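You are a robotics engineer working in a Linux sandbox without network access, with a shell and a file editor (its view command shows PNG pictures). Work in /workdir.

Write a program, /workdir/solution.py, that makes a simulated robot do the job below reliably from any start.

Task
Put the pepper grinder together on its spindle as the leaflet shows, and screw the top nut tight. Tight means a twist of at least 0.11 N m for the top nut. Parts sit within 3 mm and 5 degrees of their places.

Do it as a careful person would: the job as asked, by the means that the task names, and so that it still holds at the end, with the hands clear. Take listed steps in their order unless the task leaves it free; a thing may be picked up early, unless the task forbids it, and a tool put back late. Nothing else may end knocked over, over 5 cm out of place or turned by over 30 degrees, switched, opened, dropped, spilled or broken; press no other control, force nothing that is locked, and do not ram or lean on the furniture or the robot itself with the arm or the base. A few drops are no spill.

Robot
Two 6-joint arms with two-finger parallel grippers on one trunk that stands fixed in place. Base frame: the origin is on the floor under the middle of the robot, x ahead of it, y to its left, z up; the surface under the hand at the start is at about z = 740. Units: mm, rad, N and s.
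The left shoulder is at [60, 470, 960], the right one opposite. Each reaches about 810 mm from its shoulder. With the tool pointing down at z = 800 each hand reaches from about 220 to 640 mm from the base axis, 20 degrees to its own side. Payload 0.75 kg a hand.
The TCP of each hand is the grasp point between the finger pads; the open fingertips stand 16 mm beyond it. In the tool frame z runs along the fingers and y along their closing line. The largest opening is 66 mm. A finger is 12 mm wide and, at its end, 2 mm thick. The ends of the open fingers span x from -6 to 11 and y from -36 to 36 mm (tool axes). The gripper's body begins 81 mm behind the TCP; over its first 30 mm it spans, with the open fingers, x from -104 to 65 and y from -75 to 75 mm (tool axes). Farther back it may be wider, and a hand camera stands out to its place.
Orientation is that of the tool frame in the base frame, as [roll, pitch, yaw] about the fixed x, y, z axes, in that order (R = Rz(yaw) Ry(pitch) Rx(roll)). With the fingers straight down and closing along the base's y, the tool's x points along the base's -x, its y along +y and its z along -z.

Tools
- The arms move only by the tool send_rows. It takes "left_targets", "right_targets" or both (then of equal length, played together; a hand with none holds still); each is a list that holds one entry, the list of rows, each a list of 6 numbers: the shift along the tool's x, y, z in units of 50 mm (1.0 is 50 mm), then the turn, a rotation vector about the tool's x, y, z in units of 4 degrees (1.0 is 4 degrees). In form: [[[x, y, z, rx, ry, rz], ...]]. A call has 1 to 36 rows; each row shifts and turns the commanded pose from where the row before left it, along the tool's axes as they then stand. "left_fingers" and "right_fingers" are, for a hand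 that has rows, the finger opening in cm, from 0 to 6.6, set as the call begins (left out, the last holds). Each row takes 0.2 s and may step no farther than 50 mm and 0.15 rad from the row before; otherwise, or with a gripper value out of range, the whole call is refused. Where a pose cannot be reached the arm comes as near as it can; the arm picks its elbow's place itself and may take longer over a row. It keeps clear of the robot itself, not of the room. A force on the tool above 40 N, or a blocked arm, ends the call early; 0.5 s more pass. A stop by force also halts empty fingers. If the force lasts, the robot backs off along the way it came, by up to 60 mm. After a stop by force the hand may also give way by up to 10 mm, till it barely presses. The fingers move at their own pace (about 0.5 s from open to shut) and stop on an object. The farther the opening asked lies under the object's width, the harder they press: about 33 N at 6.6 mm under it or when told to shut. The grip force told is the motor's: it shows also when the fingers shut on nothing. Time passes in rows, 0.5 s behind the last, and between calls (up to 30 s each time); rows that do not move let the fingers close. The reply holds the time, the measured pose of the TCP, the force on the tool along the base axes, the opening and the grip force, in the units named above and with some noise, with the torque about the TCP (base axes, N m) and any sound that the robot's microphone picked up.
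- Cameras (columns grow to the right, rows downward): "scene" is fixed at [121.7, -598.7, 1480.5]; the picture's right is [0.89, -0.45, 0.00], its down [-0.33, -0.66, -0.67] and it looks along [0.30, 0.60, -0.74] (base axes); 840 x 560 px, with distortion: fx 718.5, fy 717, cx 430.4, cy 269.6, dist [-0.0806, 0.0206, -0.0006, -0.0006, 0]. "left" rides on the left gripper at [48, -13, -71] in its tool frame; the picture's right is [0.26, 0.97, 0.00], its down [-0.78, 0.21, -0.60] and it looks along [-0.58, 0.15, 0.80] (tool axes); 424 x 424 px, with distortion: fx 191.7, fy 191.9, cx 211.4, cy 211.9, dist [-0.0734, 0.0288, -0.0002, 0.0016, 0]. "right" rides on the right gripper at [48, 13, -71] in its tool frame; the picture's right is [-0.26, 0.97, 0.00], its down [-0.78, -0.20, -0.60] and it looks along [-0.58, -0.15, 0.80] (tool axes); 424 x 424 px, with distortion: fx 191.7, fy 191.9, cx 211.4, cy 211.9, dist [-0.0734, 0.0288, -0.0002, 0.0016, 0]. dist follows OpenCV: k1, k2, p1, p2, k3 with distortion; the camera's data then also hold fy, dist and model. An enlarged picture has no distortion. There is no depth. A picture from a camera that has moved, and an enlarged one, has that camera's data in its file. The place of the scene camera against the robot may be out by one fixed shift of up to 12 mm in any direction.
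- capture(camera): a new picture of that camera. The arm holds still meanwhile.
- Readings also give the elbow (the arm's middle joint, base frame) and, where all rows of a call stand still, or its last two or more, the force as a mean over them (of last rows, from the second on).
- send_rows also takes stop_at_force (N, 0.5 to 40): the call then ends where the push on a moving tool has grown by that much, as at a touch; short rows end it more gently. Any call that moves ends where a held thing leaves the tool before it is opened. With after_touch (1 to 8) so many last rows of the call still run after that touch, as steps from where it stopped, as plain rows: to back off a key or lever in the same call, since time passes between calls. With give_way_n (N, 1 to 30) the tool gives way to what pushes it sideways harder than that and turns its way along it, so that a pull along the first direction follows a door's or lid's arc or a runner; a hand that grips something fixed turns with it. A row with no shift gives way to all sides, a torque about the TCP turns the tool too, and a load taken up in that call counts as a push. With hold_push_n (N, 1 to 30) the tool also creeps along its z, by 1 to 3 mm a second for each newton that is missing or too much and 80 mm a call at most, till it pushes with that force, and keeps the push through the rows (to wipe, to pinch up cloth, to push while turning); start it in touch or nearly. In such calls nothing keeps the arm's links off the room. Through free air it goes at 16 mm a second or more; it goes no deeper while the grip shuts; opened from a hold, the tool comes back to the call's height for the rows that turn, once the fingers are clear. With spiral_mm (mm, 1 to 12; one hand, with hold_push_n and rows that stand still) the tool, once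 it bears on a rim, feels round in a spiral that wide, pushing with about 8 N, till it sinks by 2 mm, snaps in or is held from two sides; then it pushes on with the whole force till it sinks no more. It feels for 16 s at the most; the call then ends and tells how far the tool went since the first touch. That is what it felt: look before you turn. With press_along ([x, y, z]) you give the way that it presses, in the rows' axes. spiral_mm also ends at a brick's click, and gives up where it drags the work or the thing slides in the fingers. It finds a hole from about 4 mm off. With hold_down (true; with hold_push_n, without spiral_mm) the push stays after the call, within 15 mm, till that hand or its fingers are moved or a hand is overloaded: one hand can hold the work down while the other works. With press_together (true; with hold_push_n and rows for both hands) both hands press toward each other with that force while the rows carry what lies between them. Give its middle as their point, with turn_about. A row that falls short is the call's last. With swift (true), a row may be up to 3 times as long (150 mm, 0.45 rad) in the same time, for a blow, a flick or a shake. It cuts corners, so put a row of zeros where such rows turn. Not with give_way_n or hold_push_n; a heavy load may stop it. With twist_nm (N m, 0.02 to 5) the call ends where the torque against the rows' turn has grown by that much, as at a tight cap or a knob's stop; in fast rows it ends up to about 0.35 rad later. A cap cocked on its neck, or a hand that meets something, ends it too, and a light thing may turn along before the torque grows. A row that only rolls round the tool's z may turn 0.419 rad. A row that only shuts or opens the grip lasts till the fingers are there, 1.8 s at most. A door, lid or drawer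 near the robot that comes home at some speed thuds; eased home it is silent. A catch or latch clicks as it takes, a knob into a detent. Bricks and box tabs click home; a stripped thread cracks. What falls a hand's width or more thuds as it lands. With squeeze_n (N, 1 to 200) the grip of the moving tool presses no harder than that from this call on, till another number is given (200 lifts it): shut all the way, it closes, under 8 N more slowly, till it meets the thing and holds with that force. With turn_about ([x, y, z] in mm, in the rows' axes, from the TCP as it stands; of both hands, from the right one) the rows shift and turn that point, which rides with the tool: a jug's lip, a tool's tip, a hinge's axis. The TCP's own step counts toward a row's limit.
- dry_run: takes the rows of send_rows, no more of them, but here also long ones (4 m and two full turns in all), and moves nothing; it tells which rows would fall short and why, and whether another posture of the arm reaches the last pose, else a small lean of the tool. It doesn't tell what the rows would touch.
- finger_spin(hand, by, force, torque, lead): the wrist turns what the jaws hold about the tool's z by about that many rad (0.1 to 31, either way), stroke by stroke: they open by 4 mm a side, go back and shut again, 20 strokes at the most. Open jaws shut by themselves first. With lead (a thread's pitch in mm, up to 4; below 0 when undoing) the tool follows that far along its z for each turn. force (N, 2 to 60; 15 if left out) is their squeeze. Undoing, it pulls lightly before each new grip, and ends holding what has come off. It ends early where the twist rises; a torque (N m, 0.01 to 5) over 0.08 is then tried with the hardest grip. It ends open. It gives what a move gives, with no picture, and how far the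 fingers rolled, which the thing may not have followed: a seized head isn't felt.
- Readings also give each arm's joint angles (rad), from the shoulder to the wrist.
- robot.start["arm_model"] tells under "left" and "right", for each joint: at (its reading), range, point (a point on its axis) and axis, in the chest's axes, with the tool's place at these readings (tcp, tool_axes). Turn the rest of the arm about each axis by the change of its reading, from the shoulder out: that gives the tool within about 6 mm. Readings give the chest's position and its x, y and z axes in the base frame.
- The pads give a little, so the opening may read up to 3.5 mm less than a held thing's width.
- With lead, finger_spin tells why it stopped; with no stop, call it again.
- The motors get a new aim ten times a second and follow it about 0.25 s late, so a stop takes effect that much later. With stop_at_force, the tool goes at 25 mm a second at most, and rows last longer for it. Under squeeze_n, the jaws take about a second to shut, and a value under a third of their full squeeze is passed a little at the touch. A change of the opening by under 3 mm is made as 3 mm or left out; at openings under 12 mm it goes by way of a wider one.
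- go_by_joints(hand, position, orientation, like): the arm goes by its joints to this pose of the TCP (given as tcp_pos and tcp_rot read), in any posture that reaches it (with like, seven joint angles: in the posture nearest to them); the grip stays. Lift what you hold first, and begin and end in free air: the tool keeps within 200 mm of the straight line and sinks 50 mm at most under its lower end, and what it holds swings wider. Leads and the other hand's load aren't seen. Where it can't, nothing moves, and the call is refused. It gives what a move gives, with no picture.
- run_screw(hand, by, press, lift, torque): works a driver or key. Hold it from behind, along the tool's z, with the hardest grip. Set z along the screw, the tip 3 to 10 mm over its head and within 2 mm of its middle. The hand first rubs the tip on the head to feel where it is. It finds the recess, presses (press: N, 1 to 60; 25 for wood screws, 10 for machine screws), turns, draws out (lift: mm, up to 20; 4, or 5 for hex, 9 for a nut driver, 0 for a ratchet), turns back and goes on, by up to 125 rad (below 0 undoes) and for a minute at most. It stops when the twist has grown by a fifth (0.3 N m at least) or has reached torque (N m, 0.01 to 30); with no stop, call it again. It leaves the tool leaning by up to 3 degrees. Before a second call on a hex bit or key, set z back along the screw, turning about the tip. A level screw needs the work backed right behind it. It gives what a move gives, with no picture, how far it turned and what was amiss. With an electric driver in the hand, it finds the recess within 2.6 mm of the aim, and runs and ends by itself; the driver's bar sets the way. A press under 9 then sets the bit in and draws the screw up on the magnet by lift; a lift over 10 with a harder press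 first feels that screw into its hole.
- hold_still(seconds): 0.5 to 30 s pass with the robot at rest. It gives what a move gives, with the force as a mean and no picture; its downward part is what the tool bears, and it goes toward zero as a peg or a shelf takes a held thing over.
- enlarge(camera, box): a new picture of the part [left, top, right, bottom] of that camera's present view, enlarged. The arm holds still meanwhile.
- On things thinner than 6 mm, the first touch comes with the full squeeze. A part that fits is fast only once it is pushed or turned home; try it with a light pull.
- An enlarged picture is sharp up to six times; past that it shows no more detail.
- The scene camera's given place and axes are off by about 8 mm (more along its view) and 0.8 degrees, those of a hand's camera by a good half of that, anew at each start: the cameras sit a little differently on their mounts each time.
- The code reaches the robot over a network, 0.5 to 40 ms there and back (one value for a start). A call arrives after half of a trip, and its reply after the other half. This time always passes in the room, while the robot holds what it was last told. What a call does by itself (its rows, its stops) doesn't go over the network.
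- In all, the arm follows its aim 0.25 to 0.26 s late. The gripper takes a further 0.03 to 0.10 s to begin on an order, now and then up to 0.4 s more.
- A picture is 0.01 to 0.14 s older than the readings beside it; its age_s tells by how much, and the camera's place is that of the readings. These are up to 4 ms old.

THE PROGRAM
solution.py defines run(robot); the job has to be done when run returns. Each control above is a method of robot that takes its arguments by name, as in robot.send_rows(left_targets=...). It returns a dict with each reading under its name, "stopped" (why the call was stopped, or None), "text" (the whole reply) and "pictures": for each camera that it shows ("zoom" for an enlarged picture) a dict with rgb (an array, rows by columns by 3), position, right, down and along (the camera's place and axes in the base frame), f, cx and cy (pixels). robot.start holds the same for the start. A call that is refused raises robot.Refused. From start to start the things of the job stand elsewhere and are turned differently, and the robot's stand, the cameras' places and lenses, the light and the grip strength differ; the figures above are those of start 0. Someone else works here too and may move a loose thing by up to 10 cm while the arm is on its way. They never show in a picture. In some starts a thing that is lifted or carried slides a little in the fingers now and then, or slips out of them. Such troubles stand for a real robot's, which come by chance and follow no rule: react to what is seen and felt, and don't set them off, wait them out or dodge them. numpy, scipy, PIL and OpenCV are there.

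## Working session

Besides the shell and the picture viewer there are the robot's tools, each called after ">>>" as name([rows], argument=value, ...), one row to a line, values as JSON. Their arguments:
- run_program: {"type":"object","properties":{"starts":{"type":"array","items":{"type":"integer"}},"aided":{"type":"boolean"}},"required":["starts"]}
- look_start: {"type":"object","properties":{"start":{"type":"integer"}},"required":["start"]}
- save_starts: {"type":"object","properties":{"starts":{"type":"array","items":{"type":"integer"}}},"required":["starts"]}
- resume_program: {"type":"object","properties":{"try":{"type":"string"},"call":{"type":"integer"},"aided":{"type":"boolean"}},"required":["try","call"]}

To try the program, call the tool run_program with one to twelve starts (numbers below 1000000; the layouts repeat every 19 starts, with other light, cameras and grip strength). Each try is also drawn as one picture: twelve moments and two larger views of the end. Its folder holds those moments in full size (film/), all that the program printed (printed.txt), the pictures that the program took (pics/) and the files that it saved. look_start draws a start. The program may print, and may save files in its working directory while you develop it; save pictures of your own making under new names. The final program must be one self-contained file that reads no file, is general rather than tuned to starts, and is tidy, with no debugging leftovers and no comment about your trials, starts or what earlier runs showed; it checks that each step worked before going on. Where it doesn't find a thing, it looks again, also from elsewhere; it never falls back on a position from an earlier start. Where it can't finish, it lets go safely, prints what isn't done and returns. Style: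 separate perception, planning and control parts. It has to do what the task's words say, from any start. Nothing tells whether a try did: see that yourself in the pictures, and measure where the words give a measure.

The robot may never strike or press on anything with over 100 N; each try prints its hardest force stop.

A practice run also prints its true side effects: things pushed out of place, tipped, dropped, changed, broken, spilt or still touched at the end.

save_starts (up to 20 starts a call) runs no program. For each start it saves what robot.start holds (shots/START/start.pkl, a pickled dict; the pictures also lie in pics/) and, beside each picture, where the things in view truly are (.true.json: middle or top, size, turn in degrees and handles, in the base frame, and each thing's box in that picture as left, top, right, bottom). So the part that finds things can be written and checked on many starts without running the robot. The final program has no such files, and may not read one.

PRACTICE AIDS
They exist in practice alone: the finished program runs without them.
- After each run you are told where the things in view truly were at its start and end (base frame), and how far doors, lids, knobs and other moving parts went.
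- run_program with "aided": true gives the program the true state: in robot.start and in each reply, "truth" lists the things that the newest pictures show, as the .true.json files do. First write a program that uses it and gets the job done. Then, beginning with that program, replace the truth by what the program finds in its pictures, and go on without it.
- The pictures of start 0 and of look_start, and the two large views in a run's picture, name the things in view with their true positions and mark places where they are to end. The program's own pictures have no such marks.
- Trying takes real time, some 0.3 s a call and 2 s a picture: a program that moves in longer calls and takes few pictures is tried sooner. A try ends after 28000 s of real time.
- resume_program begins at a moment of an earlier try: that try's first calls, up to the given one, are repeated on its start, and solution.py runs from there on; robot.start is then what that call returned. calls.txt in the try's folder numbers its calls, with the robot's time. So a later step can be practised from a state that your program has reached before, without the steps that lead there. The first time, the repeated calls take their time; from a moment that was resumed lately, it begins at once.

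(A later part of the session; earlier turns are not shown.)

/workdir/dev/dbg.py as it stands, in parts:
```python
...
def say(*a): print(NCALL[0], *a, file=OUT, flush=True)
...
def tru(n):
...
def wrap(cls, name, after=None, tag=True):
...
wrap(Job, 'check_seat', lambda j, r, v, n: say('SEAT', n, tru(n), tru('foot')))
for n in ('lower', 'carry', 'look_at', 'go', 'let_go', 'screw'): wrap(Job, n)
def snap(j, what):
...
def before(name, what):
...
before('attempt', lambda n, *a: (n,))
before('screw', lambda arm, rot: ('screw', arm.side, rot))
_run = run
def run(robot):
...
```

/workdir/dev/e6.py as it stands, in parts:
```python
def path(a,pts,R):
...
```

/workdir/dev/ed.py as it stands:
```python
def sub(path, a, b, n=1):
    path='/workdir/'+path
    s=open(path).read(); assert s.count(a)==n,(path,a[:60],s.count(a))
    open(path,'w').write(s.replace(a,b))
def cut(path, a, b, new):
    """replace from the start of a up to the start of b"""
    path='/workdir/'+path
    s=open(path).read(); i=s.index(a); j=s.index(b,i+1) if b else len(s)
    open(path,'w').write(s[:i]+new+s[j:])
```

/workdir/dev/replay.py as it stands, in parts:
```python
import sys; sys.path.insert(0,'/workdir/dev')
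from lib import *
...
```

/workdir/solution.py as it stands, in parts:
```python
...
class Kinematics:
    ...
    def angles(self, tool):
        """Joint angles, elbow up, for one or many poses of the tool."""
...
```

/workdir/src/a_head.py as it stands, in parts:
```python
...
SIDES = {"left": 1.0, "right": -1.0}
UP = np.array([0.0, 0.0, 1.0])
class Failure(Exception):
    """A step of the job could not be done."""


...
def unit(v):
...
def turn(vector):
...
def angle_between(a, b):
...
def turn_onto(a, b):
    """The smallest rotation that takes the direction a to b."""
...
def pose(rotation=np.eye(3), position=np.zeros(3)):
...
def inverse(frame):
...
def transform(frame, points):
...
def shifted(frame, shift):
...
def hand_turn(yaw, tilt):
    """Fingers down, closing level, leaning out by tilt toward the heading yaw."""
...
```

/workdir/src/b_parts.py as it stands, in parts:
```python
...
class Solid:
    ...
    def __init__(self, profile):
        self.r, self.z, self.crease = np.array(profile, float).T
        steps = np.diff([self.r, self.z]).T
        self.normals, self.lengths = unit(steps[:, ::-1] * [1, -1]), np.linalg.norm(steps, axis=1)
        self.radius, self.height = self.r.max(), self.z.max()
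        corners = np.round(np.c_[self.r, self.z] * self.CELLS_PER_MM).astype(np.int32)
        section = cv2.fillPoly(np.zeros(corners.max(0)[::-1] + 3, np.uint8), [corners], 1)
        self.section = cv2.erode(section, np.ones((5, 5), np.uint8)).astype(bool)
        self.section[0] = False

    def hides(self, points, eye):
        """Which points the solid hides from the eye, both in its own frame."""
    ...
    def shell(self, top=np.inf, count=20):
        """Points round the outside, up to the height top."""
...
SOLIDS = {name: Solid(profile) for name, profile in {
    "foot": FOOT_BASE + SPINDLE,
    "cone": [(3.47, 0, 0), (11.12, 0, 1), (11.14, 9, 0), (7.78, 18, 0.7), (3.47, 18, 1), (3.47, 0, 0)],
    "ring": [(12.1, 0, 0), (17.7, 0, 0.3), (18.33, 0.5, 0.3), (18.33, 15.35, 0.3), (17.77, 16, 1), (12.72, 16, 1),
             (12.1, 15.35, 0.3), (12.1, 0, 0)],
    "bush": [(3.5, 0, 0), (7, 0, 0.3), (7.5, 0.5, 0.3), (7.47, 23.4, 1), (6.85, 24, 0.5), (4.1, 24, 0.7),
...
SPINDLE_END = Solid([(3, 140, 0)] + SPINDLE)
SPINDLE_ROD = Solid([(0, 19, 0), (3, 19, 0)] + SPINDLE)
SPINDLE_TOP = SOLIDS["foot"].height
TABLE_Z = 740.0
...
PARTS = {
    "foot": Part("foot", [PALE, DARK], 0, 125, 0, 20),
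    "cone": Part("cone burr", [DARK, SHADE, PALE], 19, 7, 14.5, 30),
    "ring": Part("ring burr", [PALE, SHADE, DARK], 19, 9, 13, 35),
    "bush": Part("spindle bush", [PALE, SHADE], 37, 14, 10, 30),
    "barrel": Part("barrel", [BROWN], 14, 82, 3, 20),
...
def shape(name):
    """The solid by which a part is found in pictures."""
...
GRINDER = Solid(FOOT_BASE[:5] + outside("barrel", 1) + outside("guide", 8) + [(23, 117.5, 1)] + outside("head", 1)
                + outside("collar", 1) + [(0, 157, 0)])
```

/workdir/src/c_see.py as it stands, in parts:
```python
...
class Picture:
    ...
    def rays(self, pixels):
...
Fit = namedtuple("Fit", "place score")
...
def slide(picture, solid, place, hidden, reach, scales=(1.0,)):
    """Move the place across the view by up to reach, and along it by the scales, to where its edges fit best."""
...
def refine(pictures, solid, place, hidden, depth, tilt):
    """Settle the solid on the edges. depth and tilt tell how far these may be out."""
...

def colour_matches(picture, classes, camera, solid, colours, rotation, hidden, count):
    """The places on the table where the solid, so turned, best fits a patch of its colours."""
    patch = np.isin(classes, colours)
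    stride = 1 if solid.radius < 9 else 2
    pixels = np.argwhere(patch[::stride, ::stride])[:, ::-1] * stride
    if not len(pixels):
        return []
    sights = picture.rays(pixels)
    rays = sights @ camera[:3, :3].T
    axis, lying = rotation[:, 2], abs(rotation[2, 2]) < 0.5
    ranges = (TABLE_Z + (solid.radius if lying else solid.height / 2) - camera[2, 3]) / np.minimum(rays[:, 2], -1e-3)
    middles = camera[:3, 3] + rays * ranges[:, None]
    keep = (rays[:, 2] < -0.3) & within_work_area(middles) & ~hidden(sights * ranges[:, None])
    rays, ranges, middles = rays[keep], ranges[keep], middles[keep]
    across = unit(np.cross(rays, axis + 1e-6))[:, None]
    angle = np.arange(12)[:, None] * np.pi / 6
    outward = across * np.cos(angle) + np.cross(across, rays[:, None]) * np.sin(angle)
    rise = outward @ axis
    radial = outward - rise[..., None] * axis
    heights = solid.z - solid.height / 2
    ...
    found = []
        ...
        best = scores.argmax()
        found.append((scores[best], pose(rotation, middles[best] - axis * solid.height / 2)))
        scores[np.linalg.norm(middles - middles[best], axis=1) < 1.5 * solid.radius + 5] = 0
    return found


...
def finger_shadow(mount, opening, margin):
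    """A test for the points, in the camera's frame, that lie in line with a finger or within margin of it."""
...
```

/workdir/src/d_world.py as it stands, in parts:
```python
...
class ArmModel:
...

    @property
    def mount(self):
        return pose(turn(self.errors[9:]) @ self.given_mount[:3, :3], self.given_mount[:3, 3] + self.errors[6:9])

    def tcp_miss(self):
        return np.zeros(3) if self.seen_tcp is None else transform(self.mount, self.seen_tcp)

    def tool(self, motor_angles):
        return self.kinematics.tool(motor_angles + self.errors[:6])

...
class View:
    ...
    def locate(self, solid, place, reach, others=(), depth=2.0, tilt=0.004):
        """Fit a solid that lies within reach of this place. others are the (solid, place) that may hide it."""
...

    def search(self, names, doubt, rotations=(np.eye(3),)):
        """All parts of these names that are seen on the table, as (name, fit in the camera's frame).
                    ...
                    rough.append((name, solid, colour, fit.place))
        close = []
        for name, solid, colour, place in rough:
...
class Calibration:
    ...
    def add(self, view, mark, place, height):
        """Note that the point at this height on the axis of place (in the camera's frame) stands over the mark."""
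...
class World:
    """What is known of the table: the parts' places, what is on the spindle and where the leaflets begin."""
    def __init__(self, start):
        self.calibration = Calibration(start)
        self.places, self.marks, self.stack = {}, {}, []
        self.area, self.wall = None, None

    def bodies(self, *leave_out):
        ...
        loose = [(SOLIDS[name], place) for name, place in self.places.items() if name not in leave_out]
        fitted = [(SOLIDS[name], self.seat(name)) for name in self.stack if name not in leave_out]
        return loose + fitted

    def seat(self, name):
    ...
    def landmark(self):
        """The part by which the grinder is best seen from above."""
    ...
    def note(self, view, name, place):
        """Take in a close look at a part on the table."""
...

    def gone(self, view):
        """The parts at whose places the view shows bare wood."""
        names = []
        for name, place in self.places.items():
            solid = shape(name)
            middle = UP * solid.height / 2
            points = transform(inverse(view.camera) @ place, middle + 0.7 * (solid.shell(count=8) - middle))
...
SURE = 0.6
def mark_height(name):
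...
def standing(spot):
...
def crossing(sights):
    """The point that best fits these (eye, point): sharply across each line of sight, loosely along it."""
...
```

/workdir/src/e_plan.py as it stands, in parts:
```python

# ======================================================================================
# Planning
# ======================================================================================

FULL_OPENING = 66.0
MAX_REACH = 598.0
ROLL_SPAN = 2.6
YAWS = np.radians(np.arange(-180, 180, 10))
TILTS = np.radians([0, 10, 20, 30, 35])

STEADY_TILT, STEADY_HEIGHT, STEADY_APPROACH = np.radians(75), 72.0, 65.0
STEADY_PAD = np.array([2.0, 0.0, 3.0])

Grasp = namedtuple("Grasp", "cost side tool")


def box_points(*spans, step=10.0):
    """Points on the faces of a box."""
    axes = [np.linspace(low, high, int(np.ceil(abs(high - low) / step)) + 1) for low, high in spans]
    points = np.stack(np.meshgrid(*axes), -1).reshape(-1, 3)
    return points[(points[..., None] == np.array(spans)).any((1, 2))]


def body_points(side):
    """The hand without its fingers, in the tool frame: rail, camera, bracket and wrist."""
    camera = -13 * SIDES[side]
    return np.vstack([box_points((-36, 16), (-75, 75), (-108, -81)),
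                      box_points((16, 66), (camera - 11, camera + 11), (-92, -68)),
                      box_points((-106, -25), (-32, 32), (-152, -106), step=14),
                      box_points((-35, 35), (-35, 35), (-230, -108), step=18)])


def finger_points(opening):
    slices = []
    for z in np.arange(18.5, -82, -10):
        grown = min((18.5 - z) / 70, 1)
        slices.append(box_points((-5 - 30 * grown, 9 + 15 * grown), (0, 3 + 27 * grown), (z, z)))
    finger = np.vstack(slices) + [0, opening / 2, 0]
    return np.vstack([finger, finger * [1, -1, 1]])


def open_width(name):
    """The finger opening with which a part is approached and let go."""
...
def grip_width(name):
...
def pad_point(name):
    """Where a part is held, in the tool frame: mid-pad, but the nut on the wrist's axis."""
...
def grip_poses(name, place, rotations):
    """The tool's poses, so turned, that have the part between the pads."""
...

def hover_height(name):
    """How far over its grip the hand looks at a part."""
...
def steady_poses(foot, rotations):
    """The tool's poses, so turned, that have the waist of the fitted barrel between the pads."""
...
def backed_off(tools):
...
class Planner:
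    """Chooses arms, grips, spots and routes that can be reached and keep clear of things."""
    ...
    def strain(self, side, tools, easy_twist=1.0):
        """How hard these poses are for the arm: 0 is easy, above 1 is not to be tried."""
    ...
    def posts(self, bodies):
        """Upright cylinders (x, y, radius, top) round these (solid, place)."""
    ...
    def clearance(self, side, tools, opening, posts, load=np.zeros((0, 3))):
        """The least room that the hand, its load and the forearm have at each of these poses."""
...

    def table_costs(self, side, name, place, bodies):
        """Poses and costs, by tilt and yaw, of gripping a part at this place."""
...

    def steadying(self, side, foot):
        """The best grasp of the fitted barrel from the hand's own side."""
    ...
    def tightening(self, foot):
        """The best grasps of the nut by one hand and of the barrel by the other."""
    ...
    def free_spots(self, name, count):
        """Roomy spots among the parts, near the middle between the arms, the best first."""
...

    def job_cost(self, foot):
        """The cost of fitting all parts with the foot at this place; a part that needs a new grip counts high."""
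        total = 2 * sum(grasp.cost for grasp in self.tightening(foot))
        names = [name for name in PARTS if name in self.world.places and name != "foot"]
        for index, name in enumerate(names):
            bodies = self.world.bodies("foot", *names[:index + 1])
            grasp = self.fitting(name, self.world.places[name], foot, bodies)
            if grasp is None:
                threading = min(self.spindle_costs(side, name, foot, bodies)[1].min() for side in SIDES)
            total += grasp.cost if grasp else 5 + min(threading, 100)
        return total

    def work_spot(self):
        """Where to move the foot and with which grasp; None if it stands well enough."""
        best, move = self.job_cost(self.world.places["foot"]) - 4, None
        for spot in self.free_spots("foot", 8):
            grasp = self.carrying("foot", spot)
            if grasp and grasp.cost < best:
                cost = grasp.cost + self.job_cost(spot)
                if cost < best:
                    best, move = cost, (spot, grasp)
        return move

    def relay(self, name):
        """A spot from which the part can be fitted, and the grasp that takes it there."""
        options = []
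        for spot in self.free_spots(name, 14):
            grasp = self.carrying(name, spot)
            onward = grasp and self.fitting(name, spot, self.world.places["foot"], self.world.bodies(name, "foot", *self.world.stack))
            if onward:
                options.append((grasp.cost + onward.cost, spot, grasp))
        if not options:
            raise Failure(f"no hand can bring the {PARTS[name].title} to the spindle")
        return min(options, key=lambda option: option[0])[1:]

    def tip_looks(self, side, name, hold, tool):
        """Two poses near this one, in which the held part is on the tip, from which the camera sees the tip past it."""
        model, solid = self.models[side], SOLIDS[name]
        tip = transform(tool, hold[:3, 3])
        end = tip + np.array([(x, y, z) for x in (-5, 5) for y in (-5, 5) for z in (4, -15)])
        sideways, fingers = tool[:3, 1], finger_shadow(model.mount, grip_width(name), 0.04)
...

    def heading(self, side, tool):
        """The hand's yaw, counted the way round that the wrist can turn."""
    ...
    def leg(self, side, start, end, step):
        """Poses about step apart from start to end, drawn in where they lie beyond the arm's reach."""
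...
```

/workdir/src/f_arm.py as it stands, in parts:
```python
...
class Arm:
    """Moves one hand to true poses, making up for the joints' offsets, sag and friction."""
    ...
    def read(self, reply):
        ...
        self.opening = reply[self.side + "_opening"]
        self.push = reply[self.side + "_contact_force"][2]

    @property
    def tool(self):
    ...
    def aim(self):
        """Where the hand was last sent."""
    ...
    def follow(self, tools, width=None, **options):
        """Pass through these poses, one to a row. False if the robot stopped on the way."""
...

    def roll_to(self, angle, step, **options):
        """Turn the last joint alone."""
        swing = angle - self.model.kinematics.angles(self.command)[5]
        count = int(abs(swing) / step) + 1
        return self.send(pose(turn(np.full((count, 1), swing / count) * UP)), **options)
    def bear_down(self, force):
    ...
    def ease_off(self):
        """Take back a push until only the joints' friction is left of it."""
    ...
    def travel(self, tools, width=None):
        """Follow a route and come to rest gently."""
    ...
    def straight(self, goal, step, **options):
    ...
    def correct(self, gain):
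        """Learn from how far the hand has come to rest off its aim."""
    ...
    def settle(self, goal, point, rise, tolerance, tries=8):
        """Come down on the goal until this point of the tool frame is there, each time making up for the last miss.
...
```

```bash
cd /workdir && python3 - <<'EOF'
import sys; sys.path.insert(0,'/workdir/dev')
from ed import *
# ---------------- perception
sub('src/c_see.py','''def colour_matches(picture, classes, camera, solid, colours, rotation, hidden, count):
    """The places on the table where the solid, so turned, best fits a patch of its colours."""''','''def colour_matches(picture, classes, camera, solid, colours, rest, hidden, count):
    """The places that best fit the solid to a patch of its colours, if it rests in the pose rest but elsewhere."""''')
sub('src/c_see.py','''    axis, lying = rotation[:, 2], abs(rotation[2, 2]) < 0.5
    ranges = (TABLE_Z + (solid.radius if lying else solid.height / 2) - camera[2, 3]) / np.minimum(rays[:, 2], -1e-3)
''','''    axis = rest[:3, 2]
    ranges = (transform(rest, solid.middle)[2] - camera[2, 3]) / np.minimum(rays[:, 2], -1e-3)
''')
sub('src/c_see.py','pose(rotation, middles[best] - axis * solid.height / 2)','pose(rest[:3, :3], middles[best] - axis * solid.height / 2)')
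sub('src/b_parts.py','''        self.radius, self.height = self.r.max(), self.z.max()
''','''        self.radius, self.height = self.r.max(), self.z.max()
        self.middle = UP * self.height / 2
''')
cut('src/d_world.py','    def search(self','        close = []','''    def locate_held(self, name, hold):
        """Fit a part that is between the pads, where it may have slid down and swung. The place is in the tool frame."""
        solid, hidden = shape(name), self.fingers()
        fit = self.locate(solid, self.tool @ hold, 2, depth=2.0, tilt=0.02)
        if fit.score < SURE:
            pad, down, to_camera = pad_point(name), -self.tool[2, :3] * [1, 0, 1], inverse(self.model.mount)
            guesses = [to_camera @ pose(turn([0, swing, 0]), pad + drop * down) @ shifted(hold, -pad)
                       for swing in np.arange(-0.5, 0.55, 0.1) for drop in np.arange(0, 22, 3.5)]
            rough = [refine([self.wide], solid, slide(self.wide, solid, guess, hidden, 3), hidden, 2.0, 0.05)
                     for guess in guesses]
            rough = [each for each in rough if abs(transform(self.model.mount @ each.place, PARTS[name].grip * UP)[1]) < 2.5]
            close = [self.locate(solid, self.camera @ each.place, 2, depth=2.0, tilt=0.05)
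                     for each in sorted(rough, key=lambda each: -each.score)[:3]]
            fit = max([fit] + [each for each in close if each.score > fit.score + 0.05], key=lambda each: each.score)
        return Fit(inverse(self.tool) @ fit.place, fit.score)

    def search(self, wanted, doubt, known=()):
        """All parts seen on the table, as (name, fit in the camera's frame), but for the known (solid, place).
        wanted gives for each name the poses in which the part may rest. doubt is the share by which the
        camera's aim and distances may be out."""
        camera, hidden = self.camera, self.fingers(0.02 + doubt / 2)
        scales = 1 + doubt * np.linspace(-2, 2, 5)
        rough = []
        for name, rests in wanted.items():
            solid = shape(name)
            matches = [(colour, place) for rest in rests for colour, place in colour_matches(
                self.wide, self.classes, camera, solid, PARTS[name].colours, rest, hidden, 4 + len(known))
                if not any(np.linalg.norm(transform(place, solid.middle)[:2] - transform(spot, other.middle)[:2])
                           < other.radius for other, spot in known)]
            for colour, place in sorted(matches, key=lambda match: -match[0])[:4 + len(rests)]:
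                place = slide(self.wide, solid, inverse(camera) @ place, hidden, 3 + 0.3 * solid.radius, scales)
                fit = refine([self.wide], solid, place, hidden, doubt * np.linalg.norm(place[:3, 3]), doubt)
                if colour * fit.score > 0.36:
                    rough.append((name, solid, colour, fit.place))
''')
sub('src/d_world.py','''        self.places, self.marks, self.stack = {}, {}, []
''','''        self.places, self.marks, self.stack = {}, {}, []
        self.last_seen = {}
''')
sub('src/d_world.py','''        fitted = [(SOLIDS[name], self.seat(name)) for name in self.stack if name not in leave_out]
''','''        fitted = [(SOLIDS[name], self.seat(name)) for name in self.stack if name not in leave_out and "foot" in self.places]
''')
sub('src/d_world.py','''    def gone(self, view):''','''    def forget(self, name):
        """Note that a part is no longer at its place."""
        self.last_seen[name] = self.places.pop(name)[:2, 3]
        self.marks.pop(name, None)

    def missing(self):
        return [name for name in PARTS if name not in self.places and name not in self.stack]

    def candidates(self, view, name):
        """Where the view shows a part that is missing."""
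        mark = self.landmark() if name == "foot" else name
        lift = PARTS[mark].seat if name == "foot" else 0
        found = view.search({mark: [shifted(standing((0, 0)), lift * UP)]}, 0.015, self.bodies())
        top = mark_height(mark)
        return [Fit(standing(on_table(view.camera, transform(fit.place, top * UP), lift + top)), fit.score) for _, fit in found]

    def gone(self, view):''')
sub('src/d_world.py','''        for name, place in self.places.items():
            solid = shape(name)
            middle''','''        for name, place in self.places.items():
            solid = shape(name)
            middle''')

# ---------------- planning
cut('src/e_plan.py','    def table_costs(self','    def steadying(self','''    def best(self, side, tools, rises, name, bodies):
        costs = self.costs(side, tools, rises, open_width(name), self.posts(bodies))
        return Grasp(costs.min(), side, tools[costs.argmin()])

    def on_table(self, side, name, hold, place, bodies):
        """The best pose of the hand that holds a part, so held, upright at this place."""
        return self.best(side, upright_poses(hold, place[:3, 3]), (0, hover_height(name)), name, bodies)

    def on_spindle(self, side, name, hold, foot, bodies):
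        """The best pose of the hand that holds a part, so held, on the spindle's tip."""
        low = self.stop_height(side, name, hold) - SPINDLE_TOP
        return self.best(side, upright_poses(hold, foot[:3, 3] + SPINDLE_TOP * UP), (low, low / 2, 20), name, bodies)

    def stop_height(self, side, name, hold):
        """How high a part's bottom is over the table when the hand can follow it no farther down the spindle."""
        body = transform(inverse(hold), self.bodies[side])
        overhead = body[np.hypot(body[:, 0], body[:, 1]) < 13, 2].min(initial=np.inf)
        return max(PARTS[name].seat + 2.0, SPINDLE_TOP + 6 - overhead)

    def fitting(self, name, place, foot, bodies):
        """The best grasp of a part at this place with which it can go onto the spindle."""
        grasps = []
        for side, tilt in itertools.product(SIDES, TILTS[:1] if name == "nut" else TILTS):
            hold = planned_hold(name, tilt)
            grasp = self.on_table(side, name, hold, place, bodies + [(SOLIDS["foot"], foot)])
            onward = self.on_spindle(side, name, hold, foot, bodies).cost if np.isfinite(grasp.cost) else 0
            grasps.append(grasp._replace(cost=grasp.cost + onward + abs(np.degrees(tilt) - PARTS[name].lean) / 30))
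        return cheapest(grasps)

    def carrying(self, name, spot):
        """The best grasp of a part with which it can be stood on this spot."""
        grasps, bodies = [], self.world.bodies(name)
        for side, tilt in itertools.product(SIDES, TILTS):
            hold = planned_hold(name, tilt)
            grasp = self.on_table(side, name, hold, self.world.places[name], bodies)
            onward = self.on_table(side, name, hold, spot, bodies).cost if np.isfinite(grasp.cost) else 0
            grasps.append(grasp._replace(cost=grasp.cost + onward))
        return cheapest(grasps)

''')
sub('src/e_plan.py','''def hover_height(name):''','''def planned_hold(name, tilt):
    """A part's pose in the tool frame when the hand takes it with this tilt."""
    return inverse(grip_poses(name, np.eye(4), hand_turn(0, tilt)))


def upright_pose(hold, rotation, bottom):
    """The tool's pose, turned about like this, that holds the part upright with its bottom there."""
    rotation = turn_onto(rotation @ hold[:3, 2], UP) @ rotation
    return pose(rotation, bottom - rotation @ hold[:3, 3])


def upright_poses(hold, bottom):
    """Such poses for all yaws."""
    return shifted(pose(turn(YAWS[:, None] * UP)) @ upright_pose(hold, hand_turn(0, 0), np.zeros(3)), bottom)


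def cheapest(grasps):
    return min(grasps, key=lambda grasp: grasp.cost)


def hover_height(name):''')
cut('src/e_plan.py','    def job_cost(self','    def heading(self','''    def job_cost(self, foot):
        """The cost of the rest of the job with the foot at this place; a part that needs a new grip counts high."""
        total = 2 * sum(grasp.cost for grasp in self.tightening(foot))
        names = [name for name in PARTS if name in self.world.places and name != "foot"]
        for index, name in enumerate(names):
            bodies = self.world.bodies("foot", *self.world.stack, *names[:index + 1])
            cost = self.fitting(name, self.world.places[name], foot, bodies).cost
            if np.isinf(cost):
                hold = planned_hold(name, np.radians(PARTS[name].lean))
                cost = 5 + min(100, *(self.on_spindle(side, name, hold, foot, bodies).cost for side in SIDES))
            total += cost
        return total

    def work_spot(self):
        """Where to move the foot and with which grasp; None if it stands well enough."""
        best, move = self.job_cost(self.world.places["foot"]) - 4, None
        for spot in self.free_spots("foot", 8):
            grasp = self.carrying("foot", spot)
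            if grasp.cost < best:
                cost = grasp.cost + self.job_cost(spot)
                if cost < best:
                    best, move = cost, (spot, grasp)
        return move

    def next_grasp(self, name, place):
        """The best grasp of a part at this place with which it can be fitted now."""
        world = self.world
        return self.fitting(name, place, world.places["foot"], world.bodies(name, "foot", *world.stack))

    def relay(self, name):
        """A spot from which the part can be fitted, and the grasp that takes it there."""
        options = [(spot, self.carrying(name, spot)) for spot in self.free_spots(name, 14)]
        costs = [grasp.cost + self.next_grasp(name, spot).cost for spot, grasp in options]
        if not np.isfinite(costs).any():
            raise Failure(f"no hand can bring the {PARTS[name].title} to the spindle")
        return options[np.argmin(costs)]

    def resting_spot(self, side, name, hold):
        """A spot on which this hand can stand the part that it holds, the best for going on from."""
        spots = self.free_spots(name, 14)
        costs = [self.on_table(side, name, hold, spot, self.world.bodies()).cost
                 + (0 if name == "foot" else min(self.next_grasp(name, spot).cost, 5)) for spot in spots]
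        if not np.isfinite(costs).any():
            raise Failure(f"there is no room to put the {PARTS[name].title} down")
        return spots[np.argmin(costs)]

    def lookouts(self, side, spot):
        """Poses, high over everything, from which the hand's camera sees this spot and what is round it."""
        yaws = np.radians(np.arange(-180, 180, 20))
        tools = pose(hand_turn(yaws, np.radians(15)), np.c_[spot - 60 * np.c_[np.cos(yaws), np.sin(yaws)], 0 * yaws + 960])
        costs, chosen = self.costs(side, tools, (0,), FULL_OPENING, []), []
        while np.isfinite(costs.min()) and len(chosen) < 3:
            chosen.append(tools[costs.argmin()])
            costs[np.cos(yaws - yaws[costs.argmin()]) > 0.6] = np.inf
        return chosen

    def tip_looks(self, side, name, hold, tool):
        """Two poses near this one, in which the held part is on the tip, from which the camera sees the tip past it."""
        model, solid = self.models[side], SOLIDS[name]
        tip = transform(tool, hold[:3, 3])
        end = tip + np.array([(x, y, z) for x in (-5, 5) for y in (-5, 5) for z in (4, -15)])
        sideways, fingers = tool[:3, 1], finger_shadow(model.mount, grip_width(name), 0.04)
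        shifts = np.array([up * UP + across * sideways + out * np.cross(sideways, UP) for up in (22, 30, 40, 55)
                           for across in (-25, -12, 0, 12, 25) for out in (-20, 0, 15, 30, 45)])
        tools = shifted(tool, shifts)
        able = self.clearance(side, tools, grip_width(name), self.posts(self.world.bodies())) > 10
        for index in np.flatnonzero(able):
            camera, part = tools[index] @ model.mount, inverse(tools[index] @ hold)
            able[index] = not (fingers(transform(inverse(camera), end)).any()
                               or solid.hides(transform(part, end), transform(part, camera[:3, 3])).any())
        if not able.any():
            raise Setback("the spindle's tip cannot be seen past it")
        tools = tools[able]
        costs = np.linalg.norm(shifts[able], axis=1) / 500 + 2 * np.maximum(self.strain(side, tools) - 1, 0)
        sights = unit((tools @ model.mount)[:, :3, 3] - tip)
        merit = np.minimum(angle_between(sights[:, None], sights), 0.45) - 1.2 * costs - costs[:, None]
        return tools[list(np.unravel_index(merit.argmax(), merit.shape))]

''')
sub('src/a_head.py','''    """A step of the job could not be done."""
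''','''    """The job cannot be finished."""


class Setback(Exception):
    """A step did not work out and is to be begun again."""
''')
# ---------------- control
sub('src/f_arm.py','''        self.push = reply[self.side + "_contact_force"][2]
''','''        self.push = reply[self.side + "_contact_force"][2]
        self.twist = -self.reading[:3, 2] @ reply[self.side + "_torque"]
''')
sub('src/f_arm.py','''    def roll_to(self, angle, step, **options):
        """Turn the last joint alone."""
        swing = angle - self.model.kinematics.angles(self.command)[5]
''','''    @property
    def roll(self):
        """The angle to which the last joint was last sent."""
        return self.model.kinematics.angles(self.command)[5]

    def roll_to(self, angle, step, **options):
        """Turn the last joint alone."""
        swing = angle - self.roll
''')
open('/workdir/src/g_task.py','w').write('''

# ======================================================================================
# The job
# ======================================================================================

# x, y (to the hand's own side), z, yaw (likewise) and tilt in degrees
SURVEY = [(340, 330, 1030, 0, 15), (420, 300, 1035, -90, 5), (420, 200, 1035, -150, 0), (390, 0, 1030, -50, 20),
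          (380, 100, 1030, -10, 28), (320, 90, 1030, 0, 0), (340, 80, 1030, 70, 0), (330, 150, 970, -20, 35)]
PARKING = (280, 450, 1050, 0, 0)
FREE_STEP, LOADED_STEP = 45.0, 28.0
MIN_FIT = 0.3
TOUCH = 9.0
START_PUSH = 5.0
TIGHT_TWIST = 0.2
LOOSE_GAP, ENGAGED_GAP, SEATED_GAP = 6.0, 4.8, 1.5


def station(side, x, y, z, yaw, tilt):
    sign = SIDES[side]
    return pose(hand_turn(sign * np.radians(yaw), np.radians(tilt)), [x, sign * y, z])


class Job:
    def __init__(self, robot):
        self.robot = robot
        self.world = World(robot.start)
        self.planner = Planner(self.world)
        self.arms = {side: Arm(robot, side, model) for side, model in self.world.calibration.models.items()}
        self.working = None
        self.held, self.hold = None, None

    def run(self):
        self.survey()
        self.attempt("foot", self.place_foot)
        for name in list(PARTS)[1:]:
            self.attempt(name, lambda: self.fit(name))
        self.attempt("nut", self.tighten)
        self.use(None)

    def attempt(self, name, step):
        for _ in range(8):
            try:
                self.recover()
                return step()
            except Setback as setback:
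                print(f"{PARTS[name].title}: {setback}")
        raise Failure(f"the {PARTS[name].title} could not be put in its place")

    def recover(self):
        """Get back to empty hands and a known place for each part."""
        if self.held:
            self.check_grip(self.arms[self.working])
        for name in self.world.missing():
            if name != self.held:
                self.find(name)
        if self.held:
            self.set_down(self.arms[self.working], self.planner.resting_spot(self.working, self.held, self.hold))

    # ---- moving about and looking

    def use(self, side):
        """Park the arm that has worked unless it is this one, and give this one."""
        if self.working not in (None, side):
            self.go(self.arms[self.working], station(self.working, *PARKING))
        self.working = side
        return self.arms.get(side)

    def go(self, arm, goal, width=None):
        load = transform(self.hold, SOLIDS[self.held].shell()) if self.held else np.zeros((0, 3))
        opening = max(arm.opening, width or 0)
        route = self.planner.route(arm.side, arm.aim, goal, opening, LOADED_STEP if self.held else FREE_STEP, load)
        if not arm.travel(route, width):
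            raise Setback(f"the hand was stopped on its way ({arm.reply['stopped']})")

    def survey(self):
        looks = []
        for arm in self.arms.values():
            start = arm.aim
            arm.straight(pose(start[:3, :3], [min(start[0, 3], 300), start[1, 3] + 30 * SIDES[arm.side], 1045]), FREE_STEP)
            arm.travel(self.planner.leg(arm.side, arm.aim, station(arm.side, *PARKING), FREE_STEP), FULL_OPENING)
        for side, arm in self.arms.items():
            for where in SURVEY:
                arm.travel(self.planner.leg(side, arm.aim, station(side, *where), FREE_STEP))
                view = arm.view()
                looks.append((view, view.search({name: [standing((0, 0))] for name in PARTS}, 0.06)))
            arm.straight(shifted(arm.aim, 70 * UP), FREE_STEP)
            arm.travel(self.planner.leg(side, arm.aim, station(side, *PARKING), FREE_STEP))
        self.world.survey(looks)

    def find(self, name):
        """Look for a part, first round where it was last seen, then all over the table."""
        world = self.world
        spot = world.last_seen.get(name, world.area.mean(0))
        sides = [self.working] if self.held else sorted(SIDES, key=lambda side: side != self.working)
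        stops = [(side, tool) for side in sides for tool in self.planner.lookouts(side, spot)]
        stops += [(side, station(side, *where)) for side in sides[::-1] for where in SURVEY]
        fits = []
        for side, tool in stops:
            if self.working:
                arm = self.arms[self.working]
                arm.straight(shifted(arm.aim, max(960 - arm.aim[2, 3], 0) * UP), LOADED_STEP)
            arm = self.use(side)
            self.go(arm, tool, None if self.held else FULL_OPENING)
            fits += world.candidates(arm.view(), name)
            support = [sum(other.score for other in fits if np.linalg.norm(other.place - fit.place) < 6) for fit in fits]
            if max(support, default=0) > SURE:
                world.places[name] = fits[np.argmax(support)].place
                return
        raise Failure(f"the {PARTS[name].title} was not found")

    def look_at(self, view, name):
        """Where the loose part stands exactly."""
        world = self.world
        fit = view.locate(shape(name), world.places[name], 8, world.bodies(name))
        if fit.score < MIN_FIT:
            world.forget(name)
            raise Setback("it is not where it was")
        world.note(view, name, fit.place)
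        world.calibration.add(view, world.marks[name], inverse(view.camera) @ fit.place, mark_height(name))
        for other in world.gone(view):
            if view.locate(shape(other), world.places[other], 5, world.bodies(other)).score < MIN_FIT:
                world.forget(other)
                raise Setback(f"the {PARTS[other].title} is not where it was")
        return fit.place

    # ---- picking up and putting down

    def pick(self, name, grasp):
        arm, pad = self.use(grasp.side), pad_point(name)
        self.go(arm, shifted(grasp.tool, hover_height(name) * UP), open_width(name))
        arm.correct(1.0)
        place = self.look_at(arm.view(), name)
        self.take(arm, name, place, grasp.tool[:3, :3])
        self.world.forget(name)
        arm.straight(shifted(arm.aim, 40 * UP), 8)
        self.measure_hold(arm.view())
        return arm

    def take(self, arm, name, place, rotation):
        """Come down on a part that has just been seen at this place, and grip it."""
        goal = grip_poses(name, place, rotation)
        arm.straight(shifted(goal, 8 * UP), 12)
        arm.correct(1.0)
        if arm.settle(goal, pad_point(name), 14, 0.7 if name == "nut" else 1.0):
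            arm.fingers(0)
            if grips(arm.opening, name):
                self.held, self.hold = name, between_pads(name, inverse(arm.tool) @ place)
                return
            arm.fingers(open_width(name))
        arm.straight(shifted(goal, hover_height(name) * UP), 20)
        raise Setback("the fingers did not get hold of it")

    def check_grip(self, arm):
        if not grips(arm.opening, self.held):
            self.world.last_seen[self.held] = arm.tool[:2, 3]
            self.held = None
            raise Setback("it slipped out of the fingers")

    def measure_hold(self, view):
        """Find how the part sits in the fingers."""
        self.check_grip(self.arms[view.side])
        fit = view.locate_held(self.held, self.hold)
        if fit.score < MIN_FIT:
            raise Setback("it is not seen in the fingers")
        self.hold = fit.place

    def upright(self, rotation, bottom):
        return upright_pose(self.hold, rotation, bottom)

    def place_foot(self):
        move = self.planner.work_spot()
        if move:
            self.carry("foot", *move)

    def carry(self, name, spot, grasp):
        self.set_down(self.pick(name, grasp), spot)

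    def set_down(self, arm, spot):
        name = self.held
        grasp = self.planner.on_table(arm.side, name, self.hold, spot, self.world.bodies())
        if np.isinf(grasp.cost):
            raise Setback("the hand cannot put it there with this grip")
        rotation = grasp.tool[:3, :3]
        self.go(arm, shifted(grasp.tool, 40 * UP))
        arm.correct(1.0)
        self.measure_hold(arm.view())
        goal = self.upright(rotation, spot[:3, 3])
        arm.straight(shifted(goal, 10 * UP), 10)
        arm.correct(1.0)
        arm.settle(shifted(goal, 3 * UP), self.hold[:3, 3], 12, 2.0)
        arm.straight(shifted(goal, -2 * UP), 2)
        self.world.places[name] = standing(transform(arm.tool, self.hold[:3, 3]))
        self.let_go(arm, hover_height(name) + 10)
        self.look_at(arm.view(), name)

    def let_go(self, arm, rise):
        arm.fingers(open_width(self.held))
        self.held = None
        arm.straight(shifted(arm.aim, rise * UP), 15)

    # ---- threading parts onto the spindle

    def fit(self, name):
        world, planner = self.world, self.planner
        if np.isinf(planner.next_grasp(name, world.places[name]).cost):
            self.carry(name, *planner.relay(name))
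        grasp = planner.next_grasp(name, world.places[name])
        if np.isinf(grasp.cost):
            raise Setback("it cannot be fitted from where it stands")
        arm = self.pick(name, grasp)
        grasp = planner.on_spindle(arm.side, name, self.hold, world.places["foot"], world.bodies("foot", *world.stack))
        if np.isinf(grasp.cost):
            raise Setback("the hand cannot thread it with this grip")
        rotation = grasp.tool[:3, :3]
        for _ in range(4):
            tip = self.sight_tip(arm, rotation)
            if self.enter(arm, rotation, tip):
                break
        else:
            raise Setback("it did not go onto the spindle")
        if name == "nut":
            self.stroke(arm, LOOSE_GAP, True)
        else:
            self.lower(arm, rotation, tip)
        world.stack.append(name)
        self.let_go(arm, tip[2] + 45 - arm.aim[2, 3])
        if name != "nut":
            self.check_seat(arm.view(), name)

    def sight_grinder(self, view, load=()):
        """Bring the grinder's place up to date. False if it is not seen."""
        world, mark = self.world, self.world.landmark()
        others = [*load, *world.bodies(mark, "foot"), (SPINDLE_ROD, world.places["foot"])]
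        fit = view.locate(shape(mark), world.seat(mark), 10, others)
        if fit.score > MIN_FIT:
            world.places["foot"] = pose(position=fit.place[:3, 3] - PARTS[mark].seat * UP)
        return fit.score > MIN_FIT

    def sight_tip(self, arm, rotation):
        """Where the spindle's tip is, from a look at it from either side."""
        world, name = self.world, self.held
        sights = []
        for tool in self.planner.tip_looks(arm.side, name, self.hold, self.upright(
                rotation, world.places["foot"][:3, 3] + SPINDLE_TOP * UP)):
            self.go(arm, tool)
            view = arm.view()
            self.measure_hold(view)
            if name == "nut" and not on_wrist_axis(self.hold):
                raise Setback("it sits askew in the fingers")
            load = [(SOLIDS[name], view.tool @ self.hold)]
            seen = self.sight_grinder(view, load)
            end = view.locate(SPINDLE_END, world.places["foot"], 4, load + world.bodies("foot"), depth=1.0)
            if end.score < MIN_FIT:
                if not seen:
                    world.forget("foot")
                raise Setback("the spindle's tip is not seen")
            sights.append((view.camera[:3, 3], transform(end.place, SPINDLE_TOP * UP)))
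        tip = crossing(sights)
        world.places["foot"] = standing(tip)
        return tip

    def enter(self, arm, rotation, tip):
        """Set the held part over the tip and push it on a little way."""
        name = self.held
        arm.follow([self.upright(rotation, tip + height * UP) for height in (25, 25, 25, 18, 12, 10)])
        arm.correct(1.0)
        for _ in range(3):
            bottom = self.hold[:3, 3]
            if not arm.settle(self.upright(rotation, tip + 2 * UP), bottom, 16, 0.5 if SOLIDS[name].r[0] < 5 else 2):
                return False
            self.measure_hold(arm.view())
            if np.linalg.norm(self.hold[:2, 3] - bottom[:2]) < 0.6:
                break
        for depth in np.arange(1, 22, 2.0):
            arm.straight(self.upright(rotation, tip - depth * UP), 2)
            reached = tip[2] - transform(arm.tool, bottom)[2]
            if reached > 6 or arm.push > TOUCH:
                break
        if reached > (2.5 if name == "nut" else 6):
            return True
        arm.straight(self.upright(rotation, tip + 25 * UP), 10)
        return False

    def lower(self, arm, rotation, tip):
        """Follow the spindle down as far as the hand can."""
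        name, bottom = self.held, self.hold[:3, 3]
        low = tip[2] - SPINDLE_TOP + self.planner.stop_height(arm.side, name, self.hold)
        for _ in range(30):
            arm.correct(0.6)
            height = transform(arm.aim, bottom)[2]
            if transform(arm.tool, bottom)[2] < low + 1.5 or arm.push > TOUCH:
                break
            arm.straight(self.upright(rotation, np.r_[tip[:2], max(height - 15, low)]), 5)

    def check_seat(self, view, name):
        world = self.world
        fit = view.locate(SOLIDS[name], world.seat(name), 4, world.bodies(name))

    # ---- the nut

    def tighten(self):
        """Run the nut down with one hand, stroke by stroke, while the other holds the barrel."""
        turning, steadying = self.planner.tightening(self.world.places["foot"])
        arm, holder = self.use(turning.side), self.arms[steadying.side]
        self.go(arm, shifted(turning.tool, hover_height("nut") * UP), open_width("nut"))
        gaps = [self.sight_nut(arm.view(), LOOSE_GAP / 2, 6)[1]]
        try:
            self.steady(holder, steadying.tool)
            tight = False
            for _ in range(14):
                place, gap = self.sight_nut(arm.view(), gaps[-1], 3)
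                if tight and gap < SEATED_GAP:
                    return
                gaps.append(gap)
                self.take(arm, "nut", place, turn_onto(arm.tool[:3, 2], -UP) @ arm.tool[:3, :3])
                stalled = len(gaps) > 3 and gaps[-3] - gap < 0.6
                tight = self.stroke(arm, gap, gap > ENGAGED_GAP or (stalled and gap > SEATED_GAP))
                self.let_go(arm, 32)
                arm.roll_to(-ROLL_SPAN, 0.41)
            raise Failure("the top nut did not come tight")
        finally:
            self.withdraw(holder)

    def sight_nut(self, view, gap, reach):
        """The nut's place on the spindle, and how far it is over its seat."""
        world, nut = self.world, SOLIDS["nut"]
        if not self.sight_grinder(view, [(nut, shifted(world.seat("nut"), gap * UP))]):
            raise Setback("the grinder is not seen")
        fit = view.locate(nut, shifted(world.seat("nut"), gap * UP), reach, depth=reach / 2)
        if fit.score < MIN_FIT:
            raise Setback("it is not seen on the spindle")
        return fit.place, fit.place[2, 3] - world.seat("nut")[2, 3]

    def steady(self, holder, tool):
        """Grip the barrel from the side."""
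        holder.travel(self.planner.swing(holder.side, holder.aim, backed_off(tool)), FULL_OPENING)
        holder.correct(1.0)
        fit = holder.view().locate(GRINDER, self.world.places["foot"], 10, depth=5.0, tilt=0.03)
        if fit.score < MIN_FIT:
            raise Setback("the other hand does not see the barrel")
        goal = steady_poses(fit.place, turn_onto(UP, fit.place[:3, 2]) @ tool[:3, :3])
        for stop in (backed_off(goal), goal):
            holder.straight(stop, 10)
            holder.correct(1.0)
        if holder.settle(goal, STEADY_PAD, 10, 1.0):
            holder.fingers(0)
        if not grips(holder.opening, "barrel", STEADY_HEIGHT - PARTS["barrel"].seat):
            raise Setback("the other hand did not get hold of the barrel")

    def withdraw(self, holder):
        holder.fingers(FULL_OPENING)
        holder.straight(backed_off(holder.aim), 15)
        holder.travel(self.planner.swing(holder.side, holder.aim, station(holder.side, *PARKING)))

    def stroke(self, arm, gap, pushing):
        """Turn the held nut as far as the wrist goes. True if it has come tight."""
        if pushing:
            arm.bear_down(START_PUSH)
            arm.roll_to(ROLL_SPAN, 0.3, hold_push_n=START_PUSH, twist_nm=TIGHT_TWIST)
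            arm.ease_off()
            return False
        twists = [0.0]
        while arm.roll < ROLL_SPAN - 0.05:
            if not arm.roll_to(min(arm.roll + (0.3 if gap < SEATED_GAP else 1.8), ROLL_SPAN), 0.2):
                return False
            twists.append(arm.twist)
            if min(twists[-2:]) > TIGHT_TWIST:
                return True
        return False


def grips(opening, name, height=None):
    """Whether shut fingers at this opening have the part between them; the pads give a little."""
    solid = SOLIDS[name]
    width = grip_width(name) if height is None else 2 * solid.r[np.abs(solid.z - height) < 15].max()
    return -4.8 < opening - width < 3


def on_wrist_axis(hold):
    return np.hypot(*hold[:2, 3]) < 2.0 and np.hypot(*hold[:2, 2]) < 0.06 and hold[2, 3] < 26


def between_pads(name, hold):
    """A part's pose in the tool frame once the pads have centred it and set it square to them."""
    grip = transform(hold, PARTS[name].grip * UP) * [1, 0, 1]
    rotation = turn_onto(hold[:3, 2], unit(hold[:3, 2] * [1, 0, 1])) @ hold[:3, :3]
    return pose(rotation, grip - PARTS[name].grip * rotation[:, 2])


def run(robot):
    try:
        Job(robot).run()
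    except Failure as failure:
        print("Not done:", failure)
''')
sub('dev/dbg.py',"for n in ('lower', 'carry', 'look_at', 'go', 'let_go', 'screw'): wrap(Job, n)","""for n in ('lower', 'set_down', 'look_at', 'go', 'let_go', 'take', 'steady', 'withdraw'): wrap(Job, n)
wrap(Job, 'find', lambda j, r, n: say('FOUND', n, j.world.places[n][:3, 3], j.world.places[n][:3, 2], tru(n)))
wrap(Job, 'sight_nut', lambda j, r, *a: say('  GAP %.1f' % r[1], 'rel', 'nut' in TRUTH and 'foot' in TRUTH and (TRUTH['nut']['yaw'] - TRUTH['foot']['yaw']) % 360))
wrap(Job, 'stroke', lambda j, r, a, *x: say('  STROKE', x, r))
wrap(Job, 'tighten', lambda j, r: print('DONE'))""")
sub('dev/dbg.py',"before('screw', lambda arm, rot: ('screw', arm.side, rot))\n","")
EOF
cat > dev/t_plan.py <<'EOF'
exec(open('/workdir/dev/replay.py').read())
L=pickle.load(open('/workdir/dev/layouts.pkl','rb')); start=pickle.load(open('/workdir/shots/0/start.pkl','rb'))
def desc(g):
    t=g.tool; return '%s%d/%d(%.1f)'%(g.side[0],round(np.degrees(np.arccos(min(1,-t[2,2])))),round(np.degrees(np.arctan2(-t[0,1],t[1,1]))),g.cost)
for s in map(int,sys.argv[1:]):
    T,wall=L[s]; t0=time.time(); W=World(start); W.places={n:standing(p) for n,p in T.items()}; W.wall=wall-4
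    c=np.vstack([transform(p,so.shell()) for so,p in W.bodies()])[:,:2]; W.area=np.array([c.min(0),c.max(0)]); P=Planner(W)
    out=[f'{s}: wall {wall:.0f} foot {T["foot"]}']; mv=P.work_spot()
    if mv: out.append(f'->{mv[0][:2,3].round()} {desc(mv[1])}'); W.places['foot']=mv[0]
    out.append('T[%s %s]'%tuple(map(desc,P.tightening(W.places['foot']))))
    for n in list(PARTS)[1:]:
        if n not in W.places: continue
        g=P.next_grasp(n,W.places[n])
        if np.isinf(g.cost):
            try: sp,g=P.relay(n); out.append(f'RELAY {T[n]} {desc(g)}'); g=P.next_grasp(n,sp)
            except Failure as e: out.append(f'FAIL {n} {T[n]}'); del W.places[n]; continue
        out.append(n[:2]+':'+desc(g)); del W.places[n]; W.stack.append(n)
    print(*out,'%.0fs'%(time.time()-t0))
EOF
python3 dev/t_plan.py 0 3 17 18; dev/mk.sh dev/dbg.py; python3 -m pyflakes solution.py 2>&1 | head
```

```text
0: wall 578 foot [ 365. -232.] ->[ 356. -125.] r0/40(0.0) T[r0/-162(0.0) l75/-95(0.3)] co:l30/-100(2.0) ri:l30/10(2.1) bu:l35/20(1.6) ba:r20/50(0.0) gu:r20/80(0.0) he:r20/120(0.0) co:l35/-60(1.1) RELAY [462. -17.] l30/-40(0.1) nu:r0/50(0.0) 4s
3: wall 578 foot [ 451. -107.] T[r0/-168(0.9) l75/-80(0.6)] co:r30/-40(0.1) ri:l35/-90(1.0) bu:r30/10(0.0) ba:r30/70(0.4) gu:r20/0(0.0) he:r20/40(0.1) co:r20/30(0.8) nu:r0/20(0.1) 4s
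17: wall 528 foot [290. 213.] ->[300. -32.] l10/-50(0.0) T[r0/-150(0.0) l75/-110(0.0)] co:l30/-110(0.1) ri:r35/120(0.2) bu:l35/-110(0.3) ba:l20/20(0.0) gu:l20/-40(0.0) he:l20/-120(0.1) co:l20/-100(0.0) nu:r0/40(0.0) 4s
18: wall 528 foot [300.  92.] ->[360. -42.] l20/-70(0.0) T[r0/-156(0.1) l75/-100(0.0)] co:l30/-100(0.1) ri:l35/-10(0.0) bu:r30/100(0.2) ba:l30/-90(0.4) gu:r20/80(0.0) he:l20/-80(0.0) co:r20/-40(0.0) nu:r0/50(0.0) 4s
1792 solution.py
python3.13: No module named pyflakes
```

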